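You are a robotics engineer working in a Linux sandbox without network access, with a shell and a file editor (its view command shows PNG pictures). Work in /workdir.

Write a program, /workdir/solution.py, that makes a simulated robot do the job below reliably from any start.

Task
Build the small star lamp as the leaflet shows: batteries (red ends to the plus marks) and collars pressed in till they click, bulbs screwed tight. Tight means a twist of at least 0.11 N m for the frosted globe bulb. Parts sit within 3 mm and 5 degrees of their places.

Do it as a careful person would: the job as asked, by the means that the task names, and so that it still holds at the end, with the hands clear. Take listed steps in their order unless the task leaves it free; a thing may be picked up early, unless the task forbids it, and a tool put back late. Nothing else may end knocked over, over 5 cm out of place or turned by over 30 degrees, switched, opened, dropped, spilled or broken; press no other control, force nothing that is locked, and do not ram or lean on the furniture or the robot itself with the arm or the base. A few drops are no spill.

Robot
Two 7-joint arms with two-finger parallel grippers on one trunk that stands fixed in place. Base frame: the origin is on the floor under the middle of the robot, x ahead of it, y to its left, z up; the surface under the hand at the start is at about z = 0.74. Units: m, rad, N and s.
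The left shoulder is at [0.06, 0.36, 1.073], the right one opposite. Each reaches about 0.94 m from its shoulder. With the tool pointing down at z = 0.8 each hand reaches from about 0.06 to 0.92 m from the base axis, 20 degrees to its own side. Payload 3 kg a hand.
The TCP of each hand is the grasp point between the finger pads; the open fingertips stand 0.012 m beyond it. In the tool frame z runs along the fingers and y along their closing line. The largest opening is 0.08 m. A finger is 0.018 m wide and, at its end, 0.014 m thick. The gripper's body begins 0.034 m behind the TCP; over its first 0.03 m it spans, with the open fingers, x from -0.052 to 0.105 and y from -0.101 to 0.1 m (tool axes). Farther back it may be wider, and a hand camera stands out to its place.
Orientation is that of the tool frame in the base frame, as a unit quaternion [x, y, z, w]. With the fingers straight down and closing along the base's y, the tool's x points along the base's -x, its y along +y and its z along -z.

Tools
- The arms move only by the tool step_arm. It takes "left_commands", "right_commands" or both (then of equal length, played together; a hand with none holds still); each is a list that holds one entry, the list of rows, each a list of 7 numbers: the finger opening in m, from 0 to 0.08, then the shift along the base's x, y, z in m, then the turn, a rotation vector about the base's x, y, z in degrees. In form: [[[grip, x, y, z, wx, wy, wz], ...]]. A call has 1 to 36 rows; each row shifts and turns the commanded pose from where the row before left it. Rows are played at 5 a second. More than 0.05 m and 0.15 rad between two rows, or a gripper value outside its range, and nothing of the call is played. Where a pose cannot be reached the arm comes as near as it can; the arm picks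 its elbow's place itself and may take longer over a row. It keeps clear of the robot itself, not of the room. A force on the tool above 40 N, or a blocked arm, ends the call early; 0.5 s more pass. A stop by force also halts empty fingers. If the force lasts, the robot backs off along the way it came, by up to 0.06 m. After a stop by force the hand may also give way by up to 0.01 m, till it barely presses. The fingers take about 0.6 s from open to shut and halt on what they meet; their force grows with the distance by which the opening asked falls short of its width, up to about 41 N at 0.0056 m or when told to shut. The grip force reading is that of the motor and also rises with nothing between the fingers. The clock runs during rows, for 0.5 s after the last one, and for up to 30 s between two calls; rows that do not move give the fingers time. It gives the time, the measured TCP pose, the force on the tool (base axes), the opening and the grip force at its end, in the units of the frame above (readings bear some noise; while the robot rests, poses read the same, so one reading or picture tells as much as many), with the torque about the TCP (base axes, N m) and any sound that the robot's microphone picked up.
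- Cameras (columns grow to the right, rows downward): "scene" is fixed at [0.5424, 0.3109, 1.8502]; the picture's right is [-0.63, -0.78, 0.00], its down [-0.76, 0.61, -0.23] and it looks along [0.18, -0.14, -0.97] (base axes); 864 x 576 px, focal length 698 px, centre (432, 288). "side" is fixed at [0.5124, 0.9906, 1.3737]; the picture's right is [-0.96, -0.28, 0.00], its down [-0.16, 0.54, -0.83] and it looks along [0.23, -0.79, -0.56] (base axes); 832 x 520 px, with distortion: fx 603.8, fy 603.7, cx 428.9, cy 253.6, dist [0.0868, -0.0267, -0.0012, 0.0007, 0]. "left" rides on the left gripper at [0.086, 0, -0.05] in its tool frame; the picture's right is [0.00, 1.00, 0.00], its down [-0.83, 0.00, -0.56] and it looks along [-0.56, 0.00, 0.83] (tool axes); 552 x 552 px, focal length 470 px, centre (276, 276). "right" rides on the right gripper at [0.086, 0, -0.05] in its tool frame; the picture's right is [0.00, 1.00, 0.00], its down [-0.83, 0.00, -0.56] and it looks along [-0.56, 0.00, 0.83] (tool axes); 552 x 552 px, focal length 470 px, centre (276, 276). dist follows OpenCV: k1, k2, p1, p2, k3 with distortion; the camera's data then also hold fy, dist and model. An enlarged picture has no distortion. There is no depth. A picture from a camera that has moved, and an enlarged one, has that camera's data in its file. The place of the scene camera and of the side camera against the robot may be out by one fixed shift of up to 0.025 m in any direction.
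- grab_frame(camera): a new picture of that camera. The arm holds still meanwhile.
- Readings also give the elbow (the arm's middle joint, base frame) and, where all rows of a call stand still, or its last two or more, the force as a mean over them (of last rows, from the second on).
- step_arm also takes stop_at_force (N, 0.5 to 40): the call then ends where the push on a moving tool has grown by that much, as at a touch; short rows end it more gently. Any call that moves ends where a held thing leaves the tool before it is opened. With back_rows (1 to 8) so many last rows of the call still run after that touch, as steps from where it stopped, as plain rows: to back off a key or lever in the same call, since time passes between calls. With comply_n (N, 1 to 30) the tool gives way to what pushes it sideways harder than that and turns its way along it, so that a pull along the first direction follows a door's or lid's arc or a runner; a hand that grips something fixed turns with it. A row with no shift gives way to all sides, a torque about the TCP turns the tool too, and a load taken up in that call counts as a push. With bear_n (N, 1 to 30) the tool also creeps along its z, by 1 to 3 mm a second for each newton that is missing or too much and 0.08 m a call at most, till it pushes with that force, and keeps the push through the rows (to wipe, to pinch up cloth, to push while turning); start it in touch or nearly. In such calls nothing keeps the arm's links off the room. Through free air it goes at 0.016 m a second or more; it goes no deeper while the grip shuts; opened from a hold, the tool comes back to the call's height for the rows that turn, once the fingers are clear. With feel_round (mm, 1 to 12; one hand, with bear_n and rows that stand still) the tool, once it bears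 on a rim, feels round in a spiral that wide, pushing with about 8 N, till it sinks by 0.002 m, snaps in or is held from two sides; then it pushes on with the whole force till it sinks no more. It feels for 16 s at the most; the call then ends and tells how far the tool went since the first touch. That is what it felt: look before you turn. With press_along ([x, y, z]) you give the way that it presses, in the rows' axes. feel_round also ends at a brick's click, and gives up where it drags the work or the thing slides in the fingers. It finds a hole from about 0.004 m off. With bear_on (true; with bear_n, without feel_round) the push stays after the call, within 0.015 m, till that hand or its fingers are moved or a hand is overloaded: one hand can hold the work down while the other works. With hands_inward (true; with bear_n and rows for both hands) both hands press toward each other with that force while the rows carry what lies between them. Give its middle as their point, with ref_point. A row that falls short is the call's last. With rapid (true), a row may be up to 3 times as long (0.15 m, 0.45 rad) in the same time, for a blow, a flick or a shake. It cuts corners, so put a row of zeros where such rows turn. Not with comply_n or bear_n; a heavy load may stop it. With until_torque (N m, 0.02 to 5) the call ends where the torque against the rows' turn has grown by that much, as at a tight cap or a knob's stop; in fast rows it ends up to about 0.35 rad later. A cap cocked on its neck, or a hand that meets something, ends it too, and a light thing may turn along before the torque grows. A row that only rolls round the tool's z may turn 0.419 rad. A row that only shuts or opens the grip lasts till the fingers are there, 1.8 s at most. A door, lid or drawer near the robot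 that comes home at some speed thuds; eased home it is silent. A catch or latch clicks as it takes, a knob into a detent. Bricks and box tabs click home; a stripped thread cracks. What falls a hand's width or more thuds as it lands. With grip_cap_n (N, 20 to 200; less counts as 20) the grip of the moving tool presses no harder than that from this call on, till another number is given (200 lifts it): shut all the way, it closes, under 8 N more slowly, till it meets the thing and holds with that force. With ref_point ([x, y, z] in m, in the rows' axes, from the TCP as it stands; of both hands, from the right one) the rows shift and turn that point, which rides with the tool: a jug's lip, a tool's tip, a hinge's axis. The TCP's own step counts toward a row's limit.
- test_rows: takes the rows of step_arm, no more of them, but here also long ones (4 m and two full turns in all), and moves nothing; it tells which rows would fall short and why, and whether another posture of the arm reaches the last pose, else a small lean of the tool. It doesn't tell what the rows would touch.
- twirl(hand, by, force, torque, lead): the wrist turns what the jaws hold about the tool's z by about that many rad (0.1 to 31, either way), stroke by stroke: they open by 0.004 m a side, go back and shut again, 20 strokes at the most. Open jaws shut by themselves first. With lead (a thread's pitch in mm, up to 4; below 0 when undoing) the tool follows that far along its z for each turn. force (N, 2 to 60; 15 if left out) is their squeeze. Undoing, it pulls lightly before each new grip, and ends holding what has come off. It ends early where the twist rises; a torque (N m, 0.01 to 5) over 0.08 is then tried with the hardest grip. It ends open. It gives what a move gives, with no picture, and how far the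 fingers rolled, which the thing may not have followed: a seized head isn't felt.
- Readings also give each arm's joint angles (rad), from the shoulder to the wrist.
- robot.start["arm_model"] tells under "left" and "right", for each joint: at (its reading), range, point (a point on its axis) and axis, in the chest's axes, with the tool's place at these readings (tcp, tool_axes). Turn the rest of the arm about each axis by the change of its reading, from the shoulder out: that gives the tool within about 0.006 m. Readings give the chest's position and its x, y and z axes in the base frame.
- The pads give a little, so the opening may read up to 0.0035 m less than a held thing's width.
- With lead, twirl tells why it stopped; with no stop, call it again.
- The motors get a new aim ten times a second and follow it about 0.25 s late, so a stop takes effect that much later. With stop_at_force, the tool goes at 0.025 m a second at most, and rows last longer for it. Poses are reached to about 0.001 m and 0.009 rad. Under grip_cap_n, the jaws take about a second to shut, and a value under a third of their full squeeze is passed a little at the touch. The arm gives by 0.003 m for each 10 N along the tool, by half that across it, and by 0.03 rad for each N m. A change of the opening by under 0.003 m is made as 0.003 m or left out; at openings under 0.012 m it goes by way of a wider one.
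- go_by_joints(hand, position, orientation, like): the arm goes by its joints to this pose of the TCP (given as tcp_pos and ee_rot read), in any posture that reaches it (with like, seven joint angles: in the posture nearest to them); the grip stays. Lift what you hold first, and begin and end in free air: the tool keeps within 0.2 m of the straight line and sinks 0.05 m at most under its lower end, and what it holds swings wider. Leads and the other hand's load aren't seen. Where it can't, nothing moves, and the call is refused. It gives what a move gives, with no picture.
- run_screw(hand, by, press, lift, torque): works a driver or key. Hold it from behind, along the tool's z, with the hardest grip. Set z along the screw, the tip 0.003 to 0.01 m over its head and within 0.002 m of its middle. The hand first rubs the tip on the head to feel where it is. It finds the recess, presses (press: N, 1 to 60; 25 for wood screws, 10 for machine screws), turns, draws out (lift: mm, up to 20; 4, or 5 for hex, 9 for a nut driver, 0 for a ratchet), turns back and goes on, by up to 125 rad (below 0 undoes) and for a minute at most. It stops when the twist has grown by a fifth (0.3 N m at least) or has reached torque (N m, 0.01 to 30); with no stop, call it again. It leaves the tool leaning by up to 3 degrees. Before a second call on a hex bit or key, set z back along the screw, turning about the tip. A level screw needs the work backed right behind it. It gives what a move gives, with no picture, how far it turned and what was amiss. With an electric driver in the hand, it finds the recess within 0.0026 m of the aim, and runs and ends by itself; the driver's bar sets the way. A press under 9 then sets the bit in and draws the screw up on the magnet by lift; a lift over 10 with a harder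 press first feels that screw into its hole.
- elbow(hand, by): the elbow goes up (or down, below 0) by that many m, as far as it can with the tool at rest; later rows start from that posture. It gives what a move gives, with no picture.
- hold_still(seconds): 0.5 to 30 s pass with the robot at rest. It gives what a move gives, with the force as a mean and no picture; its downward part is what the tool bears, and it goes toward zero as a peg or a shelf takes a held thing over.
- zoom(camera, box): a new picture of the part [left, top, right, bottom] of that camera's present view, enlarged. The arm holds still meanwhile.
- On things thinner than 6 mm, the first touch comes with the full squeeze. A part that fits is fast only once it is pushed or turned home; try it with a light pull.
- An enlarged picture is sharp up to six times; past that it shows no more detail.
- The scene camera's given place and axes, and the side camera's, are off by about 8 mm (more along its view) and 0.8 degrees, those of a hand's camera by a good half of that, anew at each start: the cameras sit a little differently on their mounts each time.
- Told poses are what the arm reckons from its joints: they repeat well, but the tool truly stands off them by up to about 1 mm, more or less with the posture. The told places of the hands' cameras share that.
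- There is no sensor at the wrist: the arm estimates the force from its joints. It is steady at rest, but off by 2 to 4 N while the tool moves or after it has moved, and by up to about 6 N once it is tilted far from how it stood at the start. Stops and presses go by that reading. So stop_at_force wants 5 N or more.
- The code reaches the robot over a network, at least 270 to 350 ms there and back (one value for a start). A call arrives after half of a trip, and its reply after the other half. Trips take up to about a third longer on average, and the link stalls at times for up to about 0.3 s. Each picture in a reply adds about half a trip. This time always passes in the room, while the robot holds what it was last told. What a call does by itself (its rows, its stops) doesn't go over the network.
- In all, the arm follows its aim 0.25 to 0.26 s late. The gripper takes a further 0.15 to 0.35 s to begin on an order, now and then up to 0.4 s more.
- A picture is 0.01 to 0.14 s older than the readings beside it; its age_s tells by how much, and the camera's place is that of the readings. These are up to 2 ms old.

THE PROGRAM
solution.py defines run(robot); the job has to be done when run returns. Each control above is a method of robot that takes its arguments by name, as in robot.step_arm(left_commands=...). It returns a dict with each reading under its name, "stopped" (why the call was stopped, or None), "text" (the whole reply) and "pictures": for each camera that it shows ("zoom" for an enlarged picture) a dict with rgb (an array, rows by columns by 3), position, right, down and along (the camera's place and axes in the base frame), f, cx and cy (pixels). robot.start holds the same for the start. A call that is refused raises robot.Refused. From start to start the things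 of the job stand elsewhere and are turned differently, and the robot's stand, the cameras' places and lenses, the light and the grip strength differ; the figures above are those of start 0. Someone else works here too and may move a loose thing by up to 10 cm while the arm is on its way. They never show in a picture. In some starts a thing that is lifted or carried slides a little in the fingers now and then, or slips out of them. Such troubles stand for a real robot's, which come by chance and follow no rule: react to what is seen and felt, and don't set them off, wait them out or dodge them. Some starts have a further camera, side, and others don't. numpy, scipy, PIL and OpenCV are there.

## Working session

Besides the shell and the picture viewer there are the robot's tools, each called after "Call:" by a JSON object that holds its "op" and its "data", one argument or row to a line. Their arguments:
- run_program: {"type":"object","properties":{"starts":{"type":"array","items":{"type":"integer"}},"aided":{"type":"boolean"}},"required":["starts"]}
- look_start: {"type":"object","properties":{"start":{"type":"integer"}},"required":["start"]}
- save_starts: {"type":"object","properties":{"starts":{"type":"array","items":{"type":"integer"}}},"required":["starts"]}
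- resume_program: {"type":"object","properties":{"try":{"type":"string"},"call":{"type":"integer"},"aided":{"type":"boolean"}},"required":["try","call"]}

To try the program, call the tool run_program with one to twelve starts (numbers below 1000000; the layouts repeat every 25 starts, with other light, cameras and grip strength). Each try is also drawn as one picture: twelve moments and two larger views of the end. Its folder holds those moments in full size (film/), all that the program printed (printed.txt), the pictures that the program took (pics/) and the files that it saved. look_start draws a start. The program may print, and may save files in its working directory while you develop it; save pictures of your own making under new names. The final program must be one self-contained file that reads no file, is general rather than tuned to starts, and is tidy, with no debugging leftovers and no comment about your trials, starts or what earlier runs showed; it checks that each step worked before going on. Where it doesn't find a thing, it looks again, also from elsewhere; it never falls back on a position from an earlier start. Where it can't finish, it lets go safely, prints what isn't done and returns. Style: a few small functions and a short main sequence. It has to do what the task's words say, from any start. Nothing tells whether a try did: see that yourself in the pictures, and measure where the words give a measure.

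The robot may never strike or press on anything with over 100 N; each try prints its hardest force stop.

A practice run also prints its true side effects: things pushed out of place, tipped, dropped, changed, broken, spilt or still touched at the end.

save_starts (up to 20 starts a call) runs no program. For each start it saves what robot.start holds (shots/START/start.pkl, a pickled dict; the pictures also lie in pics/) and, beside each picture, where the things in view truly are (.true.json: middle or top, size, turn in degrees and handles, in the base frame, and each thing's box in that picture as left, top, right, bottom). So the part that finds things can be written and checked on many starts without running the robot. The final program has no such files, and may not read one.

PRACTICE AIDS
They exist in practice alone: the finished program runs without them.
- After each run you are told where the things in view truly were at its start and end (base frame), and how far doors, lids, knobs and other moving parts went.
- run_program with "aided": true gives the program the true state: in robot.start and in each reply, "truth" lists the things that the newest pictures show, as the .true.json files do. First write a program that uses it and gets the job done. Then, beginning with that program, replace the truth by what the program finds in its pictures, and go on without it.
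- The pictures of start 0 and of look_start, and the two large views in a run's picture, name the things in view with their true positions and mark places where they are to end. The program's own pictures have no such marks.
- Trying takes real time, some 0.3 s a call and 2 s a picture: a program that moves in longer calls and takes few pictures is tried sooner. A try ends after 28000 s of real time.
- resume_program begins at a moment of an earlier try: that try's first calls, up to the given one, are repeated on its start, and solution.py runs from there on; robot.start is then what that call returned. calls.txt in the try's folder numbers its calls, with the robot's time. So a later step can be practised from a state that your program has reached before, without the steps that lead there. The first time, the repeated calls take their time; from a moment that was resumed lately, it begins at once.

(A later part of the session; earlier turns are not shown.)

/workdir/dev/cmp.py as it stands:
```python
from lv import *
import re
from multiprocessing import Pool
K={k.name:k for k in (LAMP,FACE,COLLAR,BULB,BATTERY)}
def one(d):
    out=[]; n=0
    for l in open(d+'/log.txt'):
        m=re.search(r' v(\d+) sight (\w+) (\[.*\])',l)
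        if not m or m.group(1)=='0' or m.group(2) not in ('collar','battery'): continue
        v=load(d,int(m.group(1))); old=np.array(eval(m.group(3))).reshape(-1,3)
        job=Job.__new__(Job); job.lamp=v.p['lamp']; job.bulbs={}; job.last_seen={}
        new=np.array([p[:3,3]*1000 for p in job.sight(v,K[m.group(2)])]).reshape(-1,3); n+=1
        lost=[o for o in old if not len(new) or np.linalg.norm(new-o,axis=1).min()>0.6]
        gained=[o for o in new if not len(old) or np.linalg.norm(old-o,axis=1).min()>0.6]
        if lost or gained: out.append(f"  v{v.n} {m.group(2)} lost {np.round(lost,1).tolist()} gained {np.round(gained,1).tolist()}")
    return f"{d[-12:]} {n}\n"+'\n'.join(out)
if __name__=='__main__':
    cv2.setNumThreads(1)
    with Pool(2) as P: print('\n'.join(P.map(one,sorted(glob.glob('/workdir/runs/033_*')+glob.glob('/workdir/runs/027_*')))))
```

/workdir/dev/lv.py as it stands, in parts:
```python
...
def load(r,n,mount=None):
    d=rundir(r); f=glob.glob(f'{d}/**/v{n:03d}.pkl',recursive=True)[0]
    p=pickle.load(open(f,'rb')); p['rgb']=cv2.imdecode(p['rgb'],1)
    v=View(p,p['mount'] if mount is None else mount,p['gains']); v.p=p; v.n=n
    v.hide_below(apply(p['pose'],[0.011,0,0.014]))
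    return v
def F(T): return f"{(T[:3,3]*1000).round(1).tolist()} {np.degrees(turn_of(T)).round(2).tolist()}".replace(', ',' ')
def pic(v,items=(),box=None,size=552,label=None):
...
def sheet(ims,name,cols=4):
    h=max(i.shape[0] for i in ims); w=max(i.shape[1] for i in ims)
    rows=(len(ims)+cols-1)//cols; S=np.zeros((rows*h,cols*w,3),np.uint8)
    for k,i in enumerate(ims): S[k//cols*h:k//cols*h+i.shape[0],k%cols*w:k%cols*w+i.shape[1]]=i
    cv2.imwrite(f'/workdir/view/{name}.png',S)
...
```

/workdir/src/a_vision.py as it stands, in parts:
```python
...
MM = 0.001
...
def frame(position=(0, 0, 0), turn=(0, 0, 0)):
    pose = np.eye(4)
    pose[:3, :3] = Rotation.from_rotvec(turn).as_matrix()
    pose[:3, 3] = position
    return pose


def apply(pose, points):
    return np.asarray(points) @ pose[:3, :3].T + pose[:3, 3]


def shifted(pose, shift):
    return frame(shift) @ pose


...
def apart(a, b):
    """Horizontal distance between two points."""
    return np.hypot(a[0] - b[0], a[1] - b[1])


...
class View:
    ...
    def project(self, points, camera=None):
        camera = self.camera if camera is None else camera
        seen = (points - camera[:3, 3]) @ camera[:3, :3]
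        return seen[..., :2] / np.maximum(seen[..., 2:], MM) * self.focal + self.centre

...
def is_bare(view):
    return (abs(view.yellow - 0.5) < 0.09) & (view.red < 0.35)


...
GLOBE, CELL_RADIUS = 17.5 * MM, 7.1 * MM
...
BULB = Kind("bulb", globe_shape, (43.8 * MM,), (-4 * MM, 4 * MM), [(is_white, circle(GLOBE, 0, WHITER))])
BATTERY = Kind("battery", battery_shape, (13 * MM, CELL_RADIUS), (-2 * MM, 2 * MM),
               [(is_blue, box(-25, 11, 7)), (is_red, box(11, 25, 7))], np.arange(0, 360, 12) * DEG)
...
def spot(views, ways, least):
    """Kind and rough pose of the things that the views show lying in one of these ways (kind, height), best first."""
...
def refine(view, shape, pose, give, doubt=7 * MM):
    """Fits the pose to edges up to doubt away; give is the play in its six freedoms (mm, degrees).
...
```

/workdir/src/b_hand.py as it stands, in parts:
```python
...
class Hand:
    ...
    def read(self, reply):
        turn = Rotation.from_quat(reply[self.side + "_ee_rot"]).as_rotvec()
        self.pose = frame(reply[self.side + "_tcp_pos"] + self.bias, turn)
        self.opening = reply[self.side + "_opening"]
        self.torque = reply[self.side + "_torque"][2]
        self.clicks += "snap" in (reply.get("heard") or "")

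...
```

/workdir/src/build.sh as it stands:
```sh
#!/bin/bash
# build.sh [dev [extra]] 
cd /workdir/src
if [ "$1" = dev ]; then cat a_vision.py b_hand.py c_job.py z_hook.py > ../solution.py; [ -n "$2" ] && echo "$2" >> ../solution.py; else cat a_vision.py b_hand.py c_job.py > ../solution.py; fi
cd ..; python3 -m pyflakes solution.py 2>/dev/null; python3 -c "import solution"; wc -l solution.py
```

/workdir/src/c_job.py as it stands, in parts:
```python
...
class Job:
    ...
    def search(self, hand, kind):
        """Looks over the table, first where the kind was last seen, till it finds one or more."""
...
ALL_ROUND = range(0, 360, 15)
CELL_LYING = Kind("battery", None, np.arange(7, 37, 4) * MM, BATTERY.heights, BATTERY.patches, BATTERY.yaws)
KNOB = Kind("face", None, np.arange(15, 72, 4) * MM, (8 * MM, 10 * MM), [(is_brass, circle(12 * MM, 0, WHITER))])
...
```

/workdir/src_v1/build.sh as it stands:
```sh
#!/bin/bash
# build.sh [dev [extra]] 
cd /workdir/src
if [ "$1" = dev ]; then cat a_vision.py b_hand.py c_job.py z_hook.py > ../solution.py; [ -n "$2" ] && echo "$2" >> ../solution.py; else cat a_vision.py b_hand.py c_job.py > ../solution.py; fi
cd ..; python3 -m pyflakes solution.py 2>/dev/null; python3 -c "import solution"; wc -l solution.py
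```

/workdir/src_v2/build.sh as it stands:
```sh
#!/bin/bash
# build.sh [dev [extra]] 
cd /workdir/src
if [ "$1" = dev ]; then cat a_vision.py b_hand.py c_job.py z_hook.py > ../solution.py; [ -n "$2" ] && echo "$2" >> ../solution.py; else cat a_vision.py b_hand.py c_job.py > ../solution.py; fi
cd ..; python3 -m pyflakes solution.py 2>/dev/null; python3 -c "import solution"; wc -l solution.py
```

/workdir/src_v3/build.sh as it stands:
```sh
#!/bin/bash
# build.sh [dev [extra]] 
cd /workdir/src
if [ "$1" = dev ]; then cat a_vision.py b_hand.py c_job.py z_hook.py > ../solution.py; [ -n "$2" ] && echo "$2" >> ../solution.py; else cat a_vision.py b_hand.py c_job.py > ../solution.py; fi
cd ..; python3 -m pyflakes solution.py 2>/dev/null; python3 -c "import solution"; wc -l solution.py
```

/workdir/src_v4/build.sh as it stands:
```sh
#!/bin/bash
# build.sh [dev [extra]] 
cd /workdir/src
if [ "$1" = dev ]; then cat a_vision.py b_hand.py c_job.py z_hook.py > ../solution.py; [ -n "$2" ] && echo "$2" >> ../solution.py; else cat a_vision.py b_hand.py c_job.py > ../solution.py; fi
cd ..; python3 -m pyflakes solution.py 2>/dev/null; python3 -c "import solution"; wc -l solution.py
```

```bash
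cd /workdir/dev; grep -n "v4 \|v5 \|v6 " ../runs/033_start101/log.txt ../runs/027_start48/log.txt | cut -c1-220; cat > t1.py <<'EOF'
from lv import *
ims=[]
for d in ('/workdir/runs/033_start101','/workdir/runs/027_start48'):
    v=load(d,4); items=[]
    for _,g in spot([v],[(BATTERY,BATTERY.rests[0])],0.4):
        ray=g[:3,3]-v.camera[:3,3]
        for rest in BATTERY.rests:
            p,m=refine(v,battery_shape,shifted(g,ray/ray[2]*(rest-BATTERY.rests[0])),(10,10,0,0,0,8))
            print(F(g),F(p),round(m,2), 'dist',np.linalg.norm(ray).round(3)); items.append((battery_shape,p))
    c=v.project(items[0][1][:3,3]).astype(int)
    ims.append(pic(v,items,box=(max(c[0]-120,0),max(c[1]-120,0),max(c[0]-120,0)+240,max(c[1]-120,0)+240),size=600))
sheet(ims,'v',2)
EOF
python3 t1.py
```

```text
../runs/033_start101/log.txt:13:[  17.4 c9]   v4 sight battery [[670.5, -73.1, 747.1], [630.5, -56.4, 753.0]]
../runs/033_start101/log.txt:14:[  20.5 c11]   v5 sight battery [[629.5, -56.0, 753.0], [669.3, -69.6, 753.0]]
../runs/033_start101/log.txt:15:[  20.5 c11]   v5 close [669.3 -69.6 753.0] [-0.0 -0.0 -109.0] q 0.73 
../runs/033_start101/log.txt:16:[  26.2 c15]   v6 grasp held [0.2 0.0 9.4] [-0.4 180.0 -0.2] bias [-0.2  0.1  0.9] op 0.013 
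../runs/027_start48/log.txt:14:[  17.5 c9]   v4 sight battery [[635.3, -49.9, 753.0], [594.7, -41.1, 753.0]]
../runs/027_start48/log.txt:15:[  20.4 c11]   v5 sight battery [[594.3, -41.6, 753.0], [635.2, -50.4, 753.0]]
../runs/027_start48/log.txt:16:[  20.4 c11]   v5 close [635.2 -50.4 753.0] [-0.0 -0.0 -102.2] q 0.77 
../runs/027_start48/log.txt:17:[  25.9 c15]   v6 grasp held [-0.0 0.0 9.4] [-0.0 180.0 0.4] bias [-0.   0.3  0.7] op 0.013 
[670.0 -72.5 753.0] [-0.0 -0.0 -108.0] [668.7 -73.4 753.0] [-0.0 -0.0 -108.98] 0.73 dist 0.363
[670.0 -72.5 753.0] [-0.0 -0.0 -108.0] [670.5 -73.1 747.1] [-0.0 -0.0 -108.98] 0.99 dist 0.363
[630.0 -60.0 753.0] [-0.0 -0.0 -108.0] [629.3 -59.8 753.0] [-0.0 -0.0 -109.23] 0.71 dist 0.355
[630.0 -60.0 753.0] [-0.0 -0.0 -108.0] [630.4 -59.2 747.1] [-0.0 -0.0 -109.28] 1.0 dist 0.355
[635.0 -52.5 753.0] [-0.0 -0.0 -96.0] [635.3 -49.9 753.0] [-0.0 -0.0 -102.07] 0.99 dist 0.371
[635.0 -52.5 753.0] [-0.0 -0.0 -96.0] [636.2 -52.9 747.1] [-0.0 -0.0 -102.12] 0.97 dist 0.371
[592.5 -45.0 753.0] [-0.0 -0.0 -96.0] [593.8 -45.0 753.0] [-0.0 -0.0 -102.86] 0.69 dist 0.364
[592.5 -45.0 753.0] [-0.0 -0.0 -96.0] [594.9 -44.0 747.1] [-0.0 -0.0 -102.61] 0.97 dist 0.364
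```

View /workdir/view/v.png

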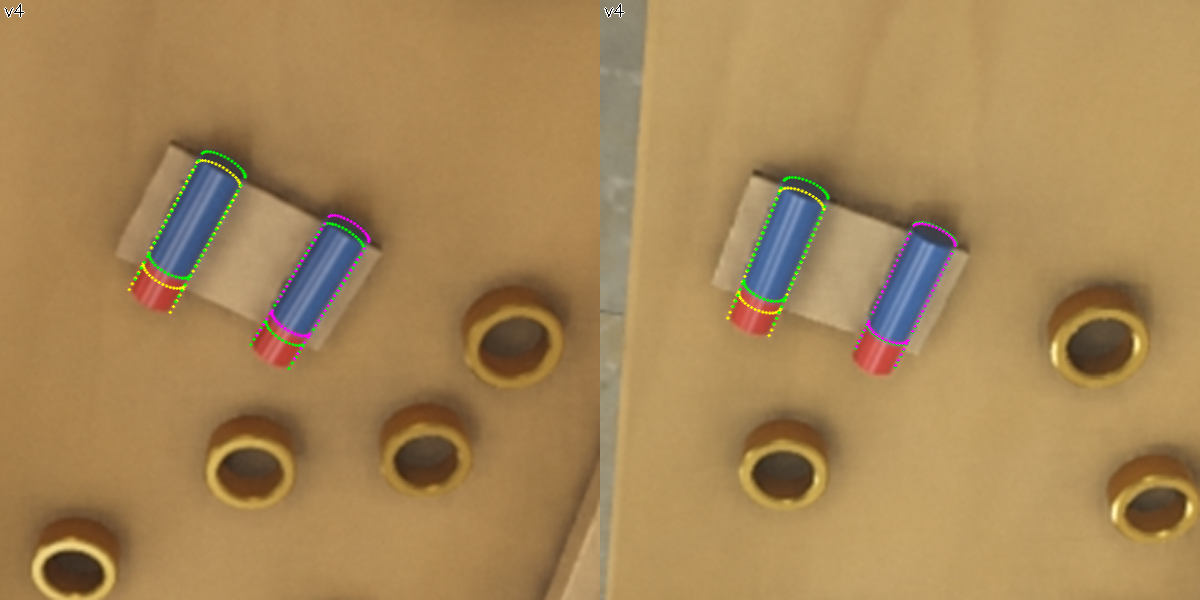

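```bash
cd /workdir/dev; cat > t2.py <<'EOF'
from lv import *
import re
from multiprocessing import Pool
def one(d):
    out=[]; step=''
    for l in open(d+'/log.txt'):
        if '==' in l: step=l
        m=re.search(r' v(\d+) close \[(.*?)\]',l)
        if not m or 'battery' not in step: continue
        v=load(d,int(m.group(1))); c=np.array(m.group(2).split(),float)/1000
        g=min((g for _,g in spot([v],[(BATTERY,BATTERY.rests[0])],0.4)),key=lambda g:apart(g[:3,3],c))
        ray=g[:3,3]-v.camera[:3,3]; s=''
        for rest in BATTERY.rests:
            for along in (0,-3,3):
                p,q=refine(v,battery_shape,shifted(g,ray/ray[2]*(rest-BATTERY.rests[0]))@frame((along*MM,0,0)),(10,10,0,0,0,8))
                s+=f" {q:.2f}({apply(np.linalg.inv(g),p[:3,3])[0]*1000:4.1f})"
            s+=' |'
        out.append(f"{d[-12:]} v{v.n:2d}"+s)
    return '\n'.join(out)
if __name__=='__main__':
    cv2.setNumThreads(1)
    with Pool(2) as P: print('\n'.join(P.map(one,sorted(glob.glob('/workdir/runs/033_*')+glob.glob('/workdir/runs/027_start[46]*')))))
EOF
time python3 t2.py
```

```text
/027_start48 v 5 0.97(-4.8) 0.97(-4.8) 0.97(-4.8) | 0.77(-2.0) 0.78(-2.0) 0.74( 0.5) |
/027_start48 v 9 0.99(-5.8) 0.99(-5.8) 0.99(-5.8) | 0.71(-0.5) 0.74(-3.1) 0.72(-0.5) |
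/027_start49 v10 0.97(-3.9) 0.97(-3.9) 0.97(-3.9) | 0.68( 0.7) 0.78(-1.7) 0.68( 0.7) |
/027_start49 v14 0.97(-4.3) 0.97(-4.3) 0.97(-4.3) | 0.76(-2.0) 0.76(-2.0) 0.68( 0.4) |
/027_start61 v 5 0.95(-4.7) 0.95(-4.7) 0.95(-4.7) | 0.73( 0.2) 0.78(-2.4) 0.71( 0.1) |
/027_start61 v 9 0.97(-4.0) 0.97(-4.0) 0.97(-4.0) | 0.76(-1.6) 0.77(-1.6) 0.76(-1.6) |
/027_start64 v11 0.97(-5.0) 0.97(-5.0) 0.97(-5.0) | 0.77(-2.4) 0.77(-2.4) 0.77(-2.4) |
/027_start64 v16 0.97(-3.8) 0.97(-3.8) 0.97(-3.8) | 0.76(-1.2) 0.76(-1.2) 0.76(-1.2) |
033_start100 v 5 0.99(-4.8) 0.99(-4.8) 0.99(-4.8) | 0.72(-2.3) 0.76(-2.3) 0.60( 0.5) |
033_start100 v 9 0.97(-5.8) 0.97(-5.8) 0.97(-5.8) | 0.59(-0.5) 0.59(-0.5) 0.59(-0.5) |
033_start101 v 5 0.97(-5.7) 0.97(-5.7) 0.97(-5.7) | 0.73(-3.1) 0.73(-3.1) 0.63(-0.2) |
033_start101 v 9 0.97(-3.4) 0.97(-3.4) 0.97(-3.4) | 0.74(-0.9) 0.74(-0.9) 0.76(-0.9) |
033_start102 v10 0.99(-3.9) 0.99(-3.9) 0.99(-3.9) | 0.76(-1.4) 0.76(-1.4) 0.73( 0.9) |
033_start102 v14 0.99(-4.6) 0.99(-4.6) 0.99(-4.6) | 0.76(-2.1) 0.76(-2.1) 0.76(-2.1) |
033_start103 v10 0.97(-4.5) 0.97(-4.5) 0.97(-4.5) | 0.63( 0.5) 0.68(-2.2) 0.63( 0.5) |
033_start103 v14 0.97(-3.6) 0.97(-3.6) 0.97(-3.6) | 0.64(-1.4) 0.64(-1.4) 0.73( 1.3) |
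033_start104 v10 0.97(-5.3) 0.97(-5.3) 0.97(-5.3) | 0.58(-0.3) 0.69(-2.9) 0.60(-0.3) |
033_start104 v14 0.97(-5.5) 0.97(-5.5) 0.97(-5.5) | 0.65(-3.1) 0.65(-3.1) 0.63(-0.5) |
033_start105 v 5 0.97(-5.5) 0.97(-5.5) 0.97(-5.5) | 0.73(-2.8) 0.64(-2.8) 0.60(-0.2) |
033_start105 v 9 0.97(-5.2) 0.97(-5.2) 0.97(-5.2) | 0.72(-2.5) 0.69(-2.5) 0.74( 0.1) |
033_start106 v 5 0.97(-4.3) 0.97(-4.3) 0.97(-4.3) | 0.60(-1.8) 0.59(-1.8) 0.62(-1.8) |
033_start106 v 9 0.99(-4.7) 0.99(-4.7) 0.99(-4.7) | 0.60(-2.2) 0.62(-2.2) 0.62(-2.2) |
033_start107 v 5 0.97(-5.0) 0.97(-5.0) 0.97(-5.0) | 0.77(-2.4) 0.73(-2.4) 0.77(-2.4) |
033_start107 v 9 0.97(-4.7) 0.97(-4.7) 0.97(-4.7) | 0.77(-2.1) 0.77(-2.1) 0.72(-2.1) |
033_start108 v 6 0.97(-3.4) 0.97(-3.4) 0.97(-3.4) | 0.68( 1.3) 0.78(-1.1) 0.69( 1.3) |
033_start108 v11 0.97(-4.0) 0.97(-4.0) 0.97(-4.0) | 0.71( 0.6) 0.77(-1.7) 0.68( 0.6) |
033_start109 v 5 0.97(-4.3) 0.97(-4.3) 0.97(-4.3) | 0.73( 0.8) 0.71(-1.9) 0.72( 0.8) |
033_start109 v 9 0.97(-3.7) 0.97(-3.7) 0.97(-3.7) | 0.76(-1.3) 0.76(-1.3) 0.74(-1.3) |
033_start110 v10 0.97(-5.3) 0.97(-5.3) 0.97(-5.3) | 0.68( 0.0) 0.69(-2.7) 0.68( 0.0) |
033_start110 v14 0.99(-5.4) 0.99(-5.4) 0.99(-5.4) | 0.72(-2.8) 0.72(-2.8) 0.71(-2.8) |
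033_start111 v 5 0.97(-3.7) 0.97(-3.7) 0.97(-3.7) | 0.77(-1.0) 0.77(-1.0) 0.79(-1.0) |
033_start111 v 9 0.97(-4.7) 0.97(-4.7) 0.97(-4.7) | 0.78(-2.1) 0.78(-2.1) 0.77(-2.1) |
real	0m9.159s
user	0m16.731s
sys	0m0.493s
```

```bash
cd /workdir/src; python3 - <<'EOF'
s=open('a_vision.py').read()
s=s.replace('(13 * MM, CELL_RADIUS), (-2 * MM, 2 * MM),','(13 * MM, CELL_RADIUS), (2 * MM, 4 * MM),')
open('a_vision.py','w').write(s)
s=open('c_job.py').read()
s=s.replace('np.arange(7, 37, 4) * MM, BATTERY.heights,','np.arange(7, 37, 4) * MM, (-2 * MM, 2 * MM),')
open('c_job.py','w').write(s)
EOF
cd ../dev; python3 cmp.py | grep -B1 battery; cat > t3.py <<'EOF'
from lv import *
import re
ims=[]
for d in sorted(glob.glob('/workdir/runs/033_*')):
    L=open(d+'/log.txt').read()
    n=int(re.search(r' v(\d+) sight face',L[L.index('== lay_face'):]).group(1))
    m=int(re.search(r' v(\d+) sight collar',L[L.index('== fit_collar'):]).group(1))
    for k in (n,m):
        v=load(d,k); im=v.p['rgb'][...,::-1].copy(); b=~is_bare(v)
        im[b]=im[b]*0.5+np.array([255,0,0])*0.5
        ims.append(cv2.resize(im,(230,230),interpolation=cv2.INTER_AREA))
sheet(ims,'v',6)
EOF
python3 t3.py
```

```text
/027_start52 41
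  v4 battery lost [[656.1, -77.2, 747.1]] gained [[655.2, -74.3, 753.0]]
  v7 battery lost [[613.6, -75.1, 753.0]] gained [[613.9, -71.2, 753.0]]
  v17 battery lost [[710.2, 39.2, 753.0]] gained []
  v23 battery lost [[711.0, 39.4, 753.0]] gained []
  v29 battery lost [[711.0, 39.1, 753.0]] gained []
  v35 battery lost [[710.9, 39.1, 753.0]] gained []
  v41 battery lost [[711.9, 33.1, 753.0]] gained []
  v47 battery lost [[710.9, 39.3, 753.0]] gained []
--
/027_start54 10
  v4 battery lost [[659.5, -67.0, 747.1]] gained [[658.7, -64.3, 753.0]]
--
/027_start64 18
  v9 battery lost [[672.6, -51.6, 747.1]] gained [[671.6, -47.7, 753.0]]
  v15 battery lost [[629.3, -52.7, 753.0]] gained [[629.2, -48.6, 753.0]]
--
033_start101 13
  v4 battery lost [[670.5, -73.1, 747.1]] gained [[669.8, -70.0, 753.0]]
--
033_start108 11
  v4 battery lost [[662.9, -63.5, 753.0]] gained [[663.0, -59.0, 753.0]]
```

View /workdir/view/v.png

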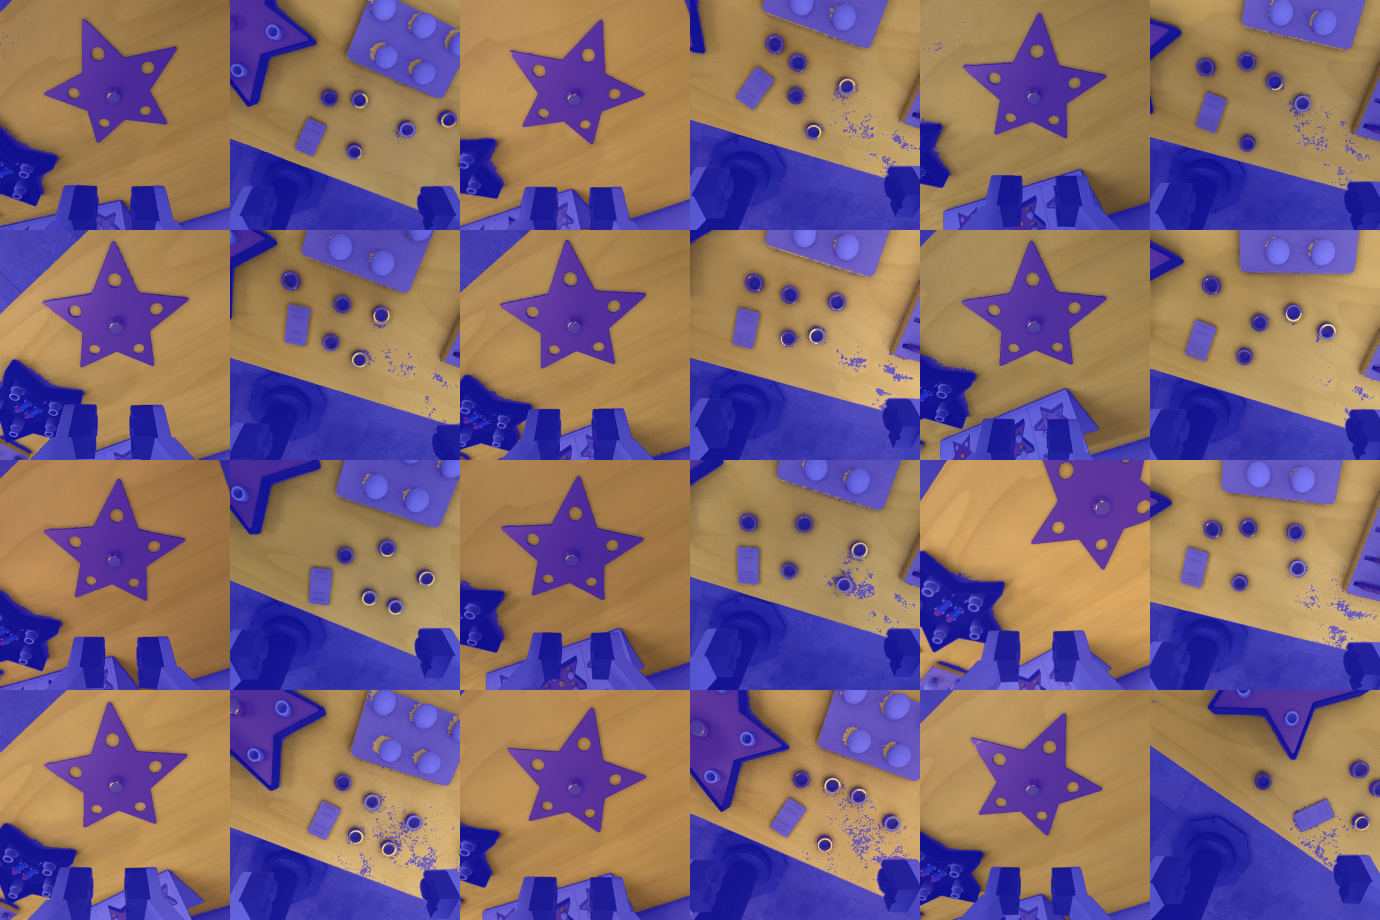

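```bash
cd /workdir; src/build.sh dev "_S.update(drops=dict(battery=1,collar=2,face=1), span=(0.35,0.95), stop='draw_near', maxfail=14, peek=1)"
```

```text
1386 solution.py
```

Call:
{"op": "run_program", "data": {
  "starts": [0,1,2,3,4,5,6,7],
  "aided": true
}}

```text
start 0: the program ran to its end; ended at 634 s after 329 calls; force stops 0; side effects: none; picture: runs/035_start0/film.png
truly, at the start (base frame, m): black star pan middle [0.774, 0.147, 0.762], turned -96.0 degrees; copper star face middle [0.763, 0.485, 0.753], turned -68.0 degrees; blue battery middle [0.598, -0.039, 0.753], turned -92.0 degrees; blue battery middle [0.639, -0.041, 0.753], turned -91.0 degrees; brass collar middle [0.708, -0.045, 0.747], turned -114.0 degrees; brass collar middle [0.727, -0.098, 0.747], turned -84.0 degrees; brass collar middle [0.711, -0.206, 0.747], turned -89.0 degrees; brass collar middle [0.628, -0.132, 0.747], turned -114.0 degrees; brass collar middle [0.76, -0.269, 0.747], turned -68.0 degrees; frosted globe bulb middle [0.876, -0.069, 0.773], turned -89.0 degrees; frosted globe bulb middle [0.877, -0.137, 0.773], turned -89.0 degrees; frosted globe bulb middle [0.878, -0.205, 0.773], turned -89.0 degrees; frosted globe bulb middle [0.812, -0.104, 0.773], turned -89.0 degrees; frosted globe bulb middle [0.813, -0.172, 0.773], turned -89.0 degrees; gingerbread fence middle [0.699, -0.397, 0.77], turned -90.0 degrees; flat-topped fir biscuit middle [0.749, -0.402, 0.785], turned -90.0 degrees
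truly, at the end (base frame, m): black star pan middle [0.676, 0.144, 0.762], turned -86.0 degrees; copper star face middle [0.675, 0.144, 0.779], turned -85.0 degrees; blue battery middle [0.649, 0.142, 0.756], turned -86.0 degrees; blue battery middle [0.678, 0.144, 0.756], turned -86.0 degrees; brass collar middle [0.681, 0.215, 0.777], turned 27.0 degrees; brass collar middle [0.607, 0.095, 0.777], turned -59.0 degrees; brass collar middle [0.6, 0.182, 0.777], turned -57.0 degrees; brass collar middle [0.692, 0.075, 0.777], turned -93.0 degrees; brass collar middle [0.737, 0.149, 0.777], turned -39.0 degrees; frosted globe bulb middle [0.876, -0.069, 0.773], turned -89.0 degrees; frosted globe bulb middle [0.877, -0.137, 0.773], turned -89.0 degrees; frosted globe bulb middle [0.878, -0.205, 0.773], turned -89.0 degrees; frosted globe bulb middle [0.812, -0.104, 0.773], turned -89.0 degrees; frosted globe bulb middle [0.813, -0.172, 0.773], turned -89.0 degrees; gingerbread fence middle [0.699, -0.397, 0.77], turned -90.0 degrees; flat-topped fir biscuit middle [0.749, -0.402, 0.785], turned -90.0 degrees
fit_battery: the battery slipped out of the fingers
lay_face: the face slipped out of the fingers
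fit_collar: the collar slipped out of the fingers
fit_collar: the collar slipped out of the fingers
Not done: bulbs (dev stop).

start 1: the program ran to its end; ended at 573 s after 316 calls; force stops 1, the hardest at 40 N; side effects: none; picture: runs/035_start1/film.png
truly, at the start (base frame, m): black star pan middle [0.786, 0.146, 0.762], turned -77.0 degrees; copper star face middle [0.807, 0.482, 0.753], turned -108.0 degrees; blue battery middle [0.63, -0.057, 0.753], turned -109.0 degrees; blue battery middle [0.669, -0.07, 0.753], turned -109.0 degrees; brass collar middle [0.736, -0.078, 0.747], turned -90.0 degrees; brass collar middle [0.719, -0.125, 0.747], turned -94.0 degrees; brass collar middle [0.707, -0.223, 0.747], turned -82.0 degrees; brass collar middle [0.662, -0.14, 0.747], turned -87.0 degrees; brass collar middle [0.606, -0.193, 0.747], turned -109.0 degrees; frosted globe bulb middle [0.869, -0.071, 0.773], turned -90.0 degrees; frosted globe bulb middle [0.869, -0.139, 0.773], turned -90.0 degrees; frosted globe bulb middle [0.869, -0.207, 0.773], turned -90.0 degrees; frosted globe bulb middle [0.805, -0.105, 0.773], turned -90.0 degrees; frosted globe bulb middle [0.805, -0.173, 0.773], turned -90.0 degrees; battery rest middle [0.65, -0.063, 0.744], turned -109.0 degrees; gingerbread fence middle [0.699, -0.397, 0.77], turned -90.0 degrees
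truly, at the end (base frame, m): black star pan middle [0.675, 0.146, 0.762], turned -85.0 degrees; copper star face middle [0.673, 0.146, 0.779], turned -85.0 degrees; blue battery middle [0.648, 0.144, 0.756], turned -85.0 degrees; blue battery middle [0.677, 0.146, 0.756], turned -85.0 degrees; brass collar middle [0.606, 0.096, 0.777], turned -87.0 degrees; brass collar middle [0.599, 0.183, 0.777], turned -81.0 degrees; brass collar middle [0.678, 0.217, 0.777], turned -61.0 degrees; brass collar middle [0.691, 0.077, 0.777], turned -72.0 degrees; brass collar middle [0.736, 0.152, 0.777], turned -99.0 degrees; frosted globe bulb middle [0.869, -0.071, 0.773], turned -90.0 degrees; frosted globe bulb middle [0.869, -0.139, 0.773], turned -90.0 degrees; frosted globe bulb middle [0.869, -0.207, 0.773], turned -90.0 degrees; frosted globe bulb middle [0.805, -0.105, 0.773], turned -90.0 degrees; frosted globe bulb middle [0.805, -0.173, 0.773], turned -90.0 degrees; gingerbread fence middle [0.699, -0.397, 0.77], turned -90.0 degrees; flat-topped fir biscuit middle [0.749, -0.402, 0.785], turned -90.0 degrees
fit_battery: the battery slipped out of the fingers
lay_face: the fingers missed the face
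lay_face: the face slipped out of the fingers
fit_collar: the collar slipped out of the fingers
Not done: bulbs (dev stop).

start 2: the program ran to its end; ended at 1554 s after 729 calls; force stops 1, the hardest at 40 N; side effects: sl collar0 on the floor; picture: runs/035_start2/film.png
truly, at the start (base frame, m): black star pan middle [0.711, 0.135, 0.762], turned -81.0 degrees; copper star face middle [0.784, 0.467, 0.753], turned -94.0 degrees; blue battery middle [0.613, -0.071, 0.753], turned -94.0 degrees; blue battery middle [0.654, -0.074, 0.753], turned -94.0 degrees; brass collar middle [0.716, -0.046, 0.747], turned -86.0 degrees; brass collar middle [0.746, -0.114, 0.747], turned -128.0 degrees; brass collar middle [0.704, -0.233, 0.747], turned -102.0 degrees; brass collar middle [0.597, -0.157, 0.747], turned -108.0 degrees; brass collar middle [0.726, -0.172, 0.747], turned -110.0 degrees; frosted globe bulb middle [0.892, -0.109, 0.773], turned -85.0 degrees; frosted globe bulb middle [0.897, -0.177, 0.773], turned -85.0 degrees; frosted globe bulb middle [0.903, -0.245, 0.773], turned -85.0 degrees; frosted globe bulb middle [0.831, -0.148, 0.773], turned -85.0 degrees; frosted globe bulb middle [0.836, -0.216, 0.773], turned -85.0 degrees; gingerbread fence middle [0.699, -0.397, 0.77], turned -90.0 degrees; battery rest middle [0.634, -0.072, 0.744], turned -94.0 degrees
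truly, at the end (base frame, m): black star pan middle [0.673, 0.15, 0.762], turned -86.0 degrees; copper star face middle [0.649, 0.154, 0.779], turned 58.0 degrees; blue battery middle [0.646, 0.148, 0.756], turned -86.0 degrees; blue battery middle [0.674, 0.15, 0.756], turned -85.0 degrees; brass collar middle [-1.135, -0.888, 0.007], turned 90.0 degrees; brass collar middle [0.604, 0.101, 0.777], turned -98.0 degrees; brass collar middle [0.734, 0.155, 0.777], turned -76.0 degrees; brass collar middle [0.597, 0.188, 0.777], turned -78.0 degrees; brass collar middle [0.688, 0.081, 0.777], turned -82.0 degrees; frosted globe bulb middle [0.892, -0.109, 0.773], turned -85.0 degrees; frosted globe bulb middle [0.897, -0.177, 0.773], turned -85.0 degrees; frosted globe bulb middle [0.903, -0.245, 0.773], turned -85.0 degrees; frosted globe bulb middle [0.831, -0.148, 0.773], turned -85.0 degrees; frosted globe bulb middle [0.836, -0.216, 0.773], turned -85.0 degrees; battery rest middle [0.634, -0.072, 0.744], turned -94.0 degrees
fit_battery: the battery slipped out of the fingers
fit_battery: the fingers missed the battery
fit_battery: the fingers missed the battery
lay_face: the face slipped out of the fingers
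fit_collar: the collar slipped out of the fingers
fit_collar: the collar slipped out of the fingers
fit_collar: no collar is to be seen
fit_collar: no collar is to be seen
fit_collar: no collar is to be seen
fit_collar: no collar is to be seen
fit_collar: no collar is to be seen
fit_collar: no collar is to be seen
fit_collar: no collar is to be seen
fit_collar: no collar is to be seen
Traceback (most recent call last):
  File "solution.py", line 1383, in run
    try: _run(_Robot(robot))
         ~~~~^^^^^^^^^^^^^^^
  File "solution.py", line 1269, in run
    stages[0](job)
    ~~~~~~~~~^^^^^
  File "solution.py", line 1252, in collars
    attempt(job, fit_collar, index, part=COLLAR)
    ~~~~~~~^^^^^^^^^^^^^^^^^^^^^^^^^^^^^^^^^^^^^
  File "solution.py", line 1369, in attempt
    r = _attempt(job, step, *a, **kw)
  File "solution.py", line 1236, in attempt
    raise Setback(f"{step.__name__} kept failing")
          ~~~~~~~^^^^^^^^^^^^^^^^^^^^^^^^^^^^^^^^^
  File "solution.py", line 1361, in _sb2
    if _S['fails'] > _S.get('maxfail', 99): raise RuntimeError('dev: too many setbacks')
                                            ^^^^^^^^^^^^^^^^^^^^^^^^^^^^^^^^^^^^^^^^^^^^
RuntimeError: dev: too many setbacks

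start 3: the program ran to its end; ended at 1311 s after 627 calls; force stops 2, the hardest at 40 N; side effects: none; picture: runs/035_start3/film.png
truly, at the start (base frame, m): black star pan middle [0.751, 0.132, 0.762], turned -91.0 degrees; copper star face middle [0.697, 0.434, 0.753], turned -90.0 degrees; blue battery middle [0.634, -0.071, 0.753], turned -82.0 degrees; blue battery middle [0.675, -0.065, 0.753], turned -82.0 degrees; brass collar middle [0.727, -0.038, 0.747], turned -80.0 degrees; brass collar middle [0.717, -0.136, 0.747], turned -89.0 degrees; brass collar middle [0.721, -0.207, 0.747], turned -97.0 degrees; brass collar middle [0.645, -0.137, 0.747], turned -78.0 degrees; brass collar middle [0.631, -0.198, 0.747], turned -93.0 degrees; frosted globe bulb middle [0.862, -0.074, 0.773], turned -91.0 degrees; frosted globe bulb middle [0.861, -0.142, 0.773], turned -91.0 degrees; frosted globe bulb middle [0.86, -0.21, 0.773], turned -91.0 degrees; frosted globe bulb middle [0.798, -0.107, 0.773], turned -91.0 degrees; frosted globe bulb middle [0.797, -0.175, 0.773], turned -91.0 degrees; gingerbread fence middle [0.699, -0.397, 0.77], turned -90.0 degrees; flat-topped fir biscuit middle [0.749, -0.402, 0.785], turned -90.0 degrees
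truly, at the end (base frame, m): black star pan middle [0.674, 0.145, 0.762], turned -85.0 degrees; copper star face middle [0.673, 0.145, 0.779], turned -85.0 degrees; blue battery middle [0.647, 0.143, 0.756], turned -85.0 degrees; blue battery middle [0.676, 0.145, 0.756], turned -85.0 degrees; brass collar middle [0.735, 0.15, 0.777], turned 76.0 degrees; brass collar middle [0.605, 0.096, 0.777], turned -65.0 degrees; brass collar middle [0.69, 0.076, 0.777], turned -74.0 degrees; brass collar middle [0.598, 0.182, 0.777], turned -55.0 degrees; brass collar middle [0.679, 0.216, 0.777], turned -66.0 degrees; frosted globe bulb middle [0.87, -0.073, 0.773], turned -92.0 degrees; frosted globe bulb middle [0.868, -0.141, 0.773], turned -92.0 degrees; frosted globe bulb middle [0.865, -0.208, 0.773], turned -92.0 degrees; frosted globe bulb middle [0.805, -0.104, 0.773], turned -92.0 degrees; frosted globe bulb middle [0.803, -0.172, 0.773], turned -92.0 degrees; gingerbread fence middle [0.699, -0.397, 0.77], turned -90.0 degrees; flat-topped fir biscuit middle [0.749, -0.402, 0.785], turned -90.0 degrees
fit_battery: the battery slipped out of the fingers
fit_battery: the fingers missed the battery
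fit_battery: the left hand was stopped on its way
fit_battery: the fingers missed the battery
fit_battery: the fingers missed the battery
fit_battery: the fingers missed the battery
fit_battery: the fingers missed the battery
lay_face: the face slipped out of the fingers
fit_collar: the collar slipped out of the fingers
fit_collar: the collar slipped out of the fingers
fit_collar: the fingers met something beside the collar
fit_collar: the fingers met something beside the collar
Not done: bulbs (dev stop).

start 4: the program ran to its end; ended at 647 s after 327 calls; force stops 0; side effects: none; picture: runs/035_start4/film.png
truly, at the start (base frame, m): black star pan middle [0.792, 0.129, 0.762], turned -92.0 degrees; copper star face middle [0.711, 0.479, 0.753], turned -85.0 degrees; blue battery middle [0.617, -0.067, 0.753], turned -87.0 degrees; blue battery middle [0.659, -0.065, 0.753], turned -87.0 degrees; brass collar middle [0.726, -0.063, 0.747], turned -92.0 degrees; brass collar middle [0.724, -0.129, 0.747], turned -58.0 degrees; brass collar middle [0.737, -0.214, 0.747], turned -105.0 degrees; brass collar middle [0.647, -0.148, 0.747], turned -86.0 degrees; brass collar middle [0.668, -0.198, 0.747], turned -82.0 degrees; frosted globe bulb middle [0.881, -0.093, 0.773], turned -89.0 degrees; frosted globe bulb middle [0.882, -0.161, 0.773], turned -89.0 degrees; frosted globe bulb middle [0.883, -0.229, 0.773], turned -89.0 degrees; frosted globe bulb middle [0.817, -0.128, 0.773], turned -89.0 degrees; frosted globe bulb middle [0.818, -0.196, 0.773], turned -89.0 degrees; gingerbread fence middle [0.699, -0.397, 0.77], turned -90.0 degrees; battery rest middle [0.638, -0.065, 0.744], turned -87.0 degrees
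truly, at the end (base frame, m): black star pan middle [0.676, 0.146, 0.762], turned -85.0 degrees; copper star face middle [0.667, 0.134, 0.779], turned -157.0 degrees; blue battery middle [0.648, 0.144, 0.756], turned -85.0 degrees; blue battery middle [0.677, 0.146, 0.756], turned -85.0 degrees; brass collar middle [0.737, 0.151, 0.777], turned 58.0 degrees; brass collar middle [0.607, 0.096, 0.777], turned -36.0 degrees; brass collar middle [0.68, 0.217, 0.777], turned -75.0 degrees; brass collar middle [0.599, 0.183, 0.777], turned -25.0 degrees; brass collar middle [0.692, 0.077, 0.777], turned -62.0 degrees; frosted globe bulb middle [0.881, -0.093, 0.773], turned -89.0 degrees; frosted globe bulb middle [0.882, -0.161, 0.773], turned -89.0 degrees; frosted globe bulb middle [0.883, -0.229, 0.773], turned -89.0 degrees; frosted globe bulb middle [0.817, -0.128, 0.773], turned -89.0 degrees; frosted globe bulb middle [0.818, -0.196, 0.773], turned -89.0 degrees; gingerbread fence middle [0.699, -0.397, 0.77], turned -90.0 degrees; flat-topped fir biscuit middle [0.749, -0.402, 0.785], turned -90.0 degrees
fit_battery: the battery slipped out of the fingers
lay_face: the face slipped out of the fingers
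fit_collar: the collar slipped out of the fingers
fit_collar: the collar slipped out of the fingers
Not done: bulbs (dev stop).

start 5: the program ran to its end; ended at 790 s after 416 calls; force stops 1, the hardest at 45 N; side effects: none; picture: runs/035_start5/film.png
truly, at the start (base frame, m): black star pan middle [0.747, 0.162, 0.762], turned -90.0 degrees; copper star face middle [0.757, 0.477, 0.753], turned -88.0 degrees; blue battery middle [0.617, -0.033, 0.753], turned -94.0 degrees; blue battery middle [0.658, -0.035, 0.753], turned -93.0 degrees; brass collar middle [0.743, -0.028, 0.747], turned -75.0 degrees; brass collar middle [0.708, -0.129, 0.747], turned -86.0 degrees; brass collar middle [0.745, -0.18, 0.747], turned -87.0 degrees; brass collar middle [0.638, -0.122, 0.747], turned -55.0 degrees; brass collar middle [0.733, -0.25, 0.747], turned -59.0 degrees; frosted globe bulb middle [0.875, -0.068, 0.773], turned -72.0 degrees; frosted globe bulb middle [0.895, -0.133, 0.773], turned -72.0 degrees; frosted globe bulb middle [0.916, -0.198, 0.773], turned -72.0 degrees; frosted globe bulb middle [0.824, -0.12, 0.773], turned -72.0 degrees; frosted globe bulb middle [0.845, -0.185, 0.773], turned -72.0 degrees; gingerbread fence middle [0.699, -0.397, 0.77], turned -90.0 degrees; flat-topped fir biscuit middle [0.749, -0.402, 0.785], turned -90.0 degrees
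truly, at the end (base frame, m): black star pan middle [0.675, 0.145, 0.762], turned -85.0 degrees; copper star face middle [0.652, 0.136, 0.779], turned 131.0 degrees; blue battery middle [0.647, 0.143, 0.756], turned -85.0 degrees; blue battery middle [0.676, 0.146, 0.756], turned -85.0 degrees; brass collar middle [0.599, 0.182, 0.777], turned 83.0 degrees; brass collar middle [0.606, 0.096, 0.777], turned -63.0 degrees; brass collar middle [0.691, 0.076, 0.777], turned -67.0 degrees; brass collar middle [0.736, 0.151, 0.777], turned -38.0 degrees; brass collar middle [0.679, 0.216, 0.777], turned -25.0 degrees; frosted globe bulb middle [0.875, -0.068, 0.773], turned -72.0 degrees; frosted globe bulb middle [0.895, -0.133, 0.773], turned -72.0 degrees; frosted globe bulb middle [0.916, -0.198, 0.773], turned -72.0 degrees; frosted globe bulb middle [0.824, -0.12, 0.773], turned -72.0 degrees; frosted globe bulb middle [0.845, -0.185, 0.773], turned -72.0 degrees; gingerbread fence middle [0.699, -0.397, 0.77], turned -90.0 degrees; flat-topped fir biscuit middle [0.749, -0.402, 0.785], turned -90.0 degrees
fit_battery: the battery slipped out of the fingers
lay_face: the face slipped out of the fingers
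fit_collar: the collar slipped out of the fingers
fit_collar: the collar slipped out of the fingers
fit_collar: the collar did not click, and has been turned over
Not done: bulbs (dev stop).

start 6: the program ran to its end; ended at 460 s after 257 calls; force stops 0; side effects: none; picture: runs/035_start6/film.png
truly, at the start (base frame, m): black star pan middle [0.787, 0.156, 0.762], turned -94.0 degrees; copper star face middle [0.764, 0.488, 0.753], turned -92.0 degrees; blue battery middle [0.593, -0.066, 0.753], turned -72.0 degrees; blue battery middle [0.632, -0.053, 0.753], turned -72.0 degrees; brass collar middle [0.689, -0.078, 0.747], turned -59.0 degrees; brass collar middle [0.733, -0.143, 0.747], turned -96.0 degrees; brass collar middle [0.713, -0.236, 0.747], turned -69.0 degrees; brass collar middle [0.633, -0.155, 0.747], turned -93.0 degrees; brass collar middle [0.637, -0.21, 0.747], turned -67.0 degrees; frosted globe bulb middle [0.87, -0.034, 0.773], turned -83.0 degrees; frosted globe bulb middle [0.878, -0.101, 0.773], turned -83.0 degrees; frosted globe bulb middle [0.887, -0.169, 0.773], turned -83.0 degrees; frosted globe bulb middle [0.811, -0.076, 0.773], turned -83.0 degrees; frosted globe bulb middle [0.819, -0.143, 0.773], turned -83.0 degrees; battery rest middle [0.612, -0.059, 0.744], turned -72.0 degrees; gingerbread fence middle [0.699, -0.397, 0.77], turned -90.0 degrees
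truly, at the end (base frame, m): black star pan middle [0.676, 0.147, 0.762], turned -85.0 degrees; copper star face middle [0.665, 0.157, 0.779], turned -13.0 degrees; blue battery middle [0.649, 0.144, 0.756], turned -85.0 degrees; blue battery middle [0.678, 0.147, 0.756], turned -85.0 degrees; brass collar middle [0.607, 0.097, 0.777], turned -36.0 degrees; brass collar middle [0.692, 0.078, 0.777], turned -79.0 degrees; brass collar middle [0.737, 0.152, 0.777], turned -42.0 degrees; brass collar middle [0.6, 0.184, 0.777], turned -58.0 degrees; brass collar middle [0.68, 0.218, 0.777], turned -38.0 degrees; frosted globe bulb middle [0.87, -0.034, 0.773], turned -83.0 degrees; frosted globe bulb middle [0.878, -0.101, 0.773], turned -83.0 degrees; frosted globe bulb middle [0.887, -0.169, 0.773], turned -83.0 degrees; frosted globe bulb middle [0.811, -0.076, 0.773], turned -83.0 degrees; frosted globe bulb middle [0.819, -0.143, 0.773], turned -83.0 degrees; gingerbread fence middle [0.699, -0.397, 0.77], turned -90.0 degrees; flat-topped fir biscuit middle [0.749, -0.402, 0.785], turned -90.0 degrees
fit_battery: the battery slipped out of the fingers
lay_face: the face slipped out of the fingers
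fit_collar: the collar slipped out of the fingers
Not done: bulbs (dev stop).

start 7: the program ran to its end; ended at 1755 s after 825 calls; force stops 6, the hardest at 47 N; side effects: none; picture: runs/035_start7/film.png
truly, at the start (base frame, m): black star pan middle [0.734, 0.158, 0.762], turned -86.0 degrees; copper star face middle [0.782, 0.459, 0.753], turned -96.0 degrees; blue battery middle [0.59, -0.063, 0.753], turned -76.0 degrees; blue battery middle [0.63, -0.052, 0.753], turned -75.0 degrees; brass collar middle [0.688, -0.039, 0.747], turned -85.0 degrees; brass collar middle [0.718, -0.135, 0.747], turned -97.0 degrees; brass collar middle [0.706, -0.247, 0.747], turned -85.0 degrees; brass collar middle [0.626, -0.135, 0.747], turned -68.0 degrees; brass collar middle [0.634, -0.245, 0.747], turned -65.0 degrees; frosted globe bulb middle [0.865, -0.089, 0.773], turned -88.0 degrees; frosted globe bulb middle [0.868, -0.157, 0.773], turned -88.0 degrees; frosted globe bulb middle [0.871, -0.225, 0.773], turned -88.0 degrees; frosted globe bulb middle [0.803, -0.126, 0.773], turned -88.0 degrees; frosted globe bulb middle [0.805, -0.194, 0.773], turned -88.0 degrees; battery rest middle [0.61, -0.057, 0.744], turned -76.0 degrees; gingerbread fence middle [0.699, -0.397, 0.77], turned -90.0 degrees
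truly, at the end (base frame, m): black star pan middle [0.733, 0.156, 0.762], turned -87.0 degrees; copper star face middle [0.71, 0.148, 0.779], turned 129.0 degrees; blue battery middle [0.706, 0.155, 0.756], turned -87.0 degrees; blue battery middle [0.735, 0.156, 0.756], turned -86.0 degrees; brass collar middle [0.603, -0.188, 0.747], turned -148.0 degrees; brass collar middle [0.658, 0.196, 0.777], turned -67.0 degrees; brass collar middle [0.706, -0.247, 0.747], turned -85.0 degrees; brass collar middle [0.663, 0.109, 0.777], turned -40.0 degrees; brass collar middle [0.634, -0.245, 0.747], turned -65.0 degrees; frosted globe bulb middle [0.689, -0.194, 0.754], turned 59.0 degrees; frosted globe bulb middle [0.868, -0.158, 0.773], turned -88.0 degrees; frosted globe bulb middle [0.871, -0.226, 0.773], turned -86.0 degrees; frosted globe bulb middle [0.803, -0.126, 0.773], turned -88.0 degrees; frosted globe bulb middle [0.806, -0.194, 0.773], turned -88.0 degrees; battery rest middle [0.61, -0.057, 0.744], turned -76.0 degrees; bulb stand middle [0.836, -0.159, 0.75], turned -88.0 degrees
fit_battery: the battery slipped out of the fingers
fit_battery: the fingers met something beside the battery
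lay_face: the face slipped out of the fingers
fit_collar: the collar slipped out of the fingers
fit_collar: the right hand can't reach [ 0.598 -0.192  0.795]
fit_collar: the right hand can't reach [ 0.615 -0.185  0.795]
fit_collar: the right hand can't reach [ 0.615 -0.185  0.795]
fit_collar: the right hand can't reach [ 0.618 -0.182  0.795]
fit_collar: the right hand can't reach [ 0.615 -0.182  0.795]
fit_collar: the fingers missed the collar
fit_collar: the fingers missed the collar
fit_collar: the collar did not click, and has been turned over
fit_collar: the fingers missed the collar
fit_collar: the fingers missed the collar
Traceback (most recent call last):
  File "solution.py", line 1383, in run
    try: _run(_Robot(robot))
         ~~~~^^^^^^^^^^^^^^^
  File "solution.py", line 1269, in run
    stages[0](job)
    ~~~~~~~~~^^^^^
  File "solution.py", line 1252, in collars
    attempt(job, fit_collar, index, part=COLLAR)
    ~~~~~~~^^^^^^^^^^^^^^^^^^^^^^^^^^^^^^^^^^^^^
  File "solution.py", line 1369, in attempt
    r = _attempt(job, step, *a, **kw)
  File "solution.py", line 1236, in attempt
    raise Setback(f"{step.__name__} kept failing")
          ~~~~~~~^^^^^^^^^^^^^^^^^^^^^^^^^^^^^^^^^
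  File "solution.py", line 1361, in _sb2
    if _S['fails'] > _S.get('maxfail', 99): raise RuntimeError('dev: too many setbacks')
                                            ^^^^^^^^^^^^^^^^^^^^^^^^^^^^^^^^^^^^^^^^^^^^
RuntimeError: dev: too many setbacks
```

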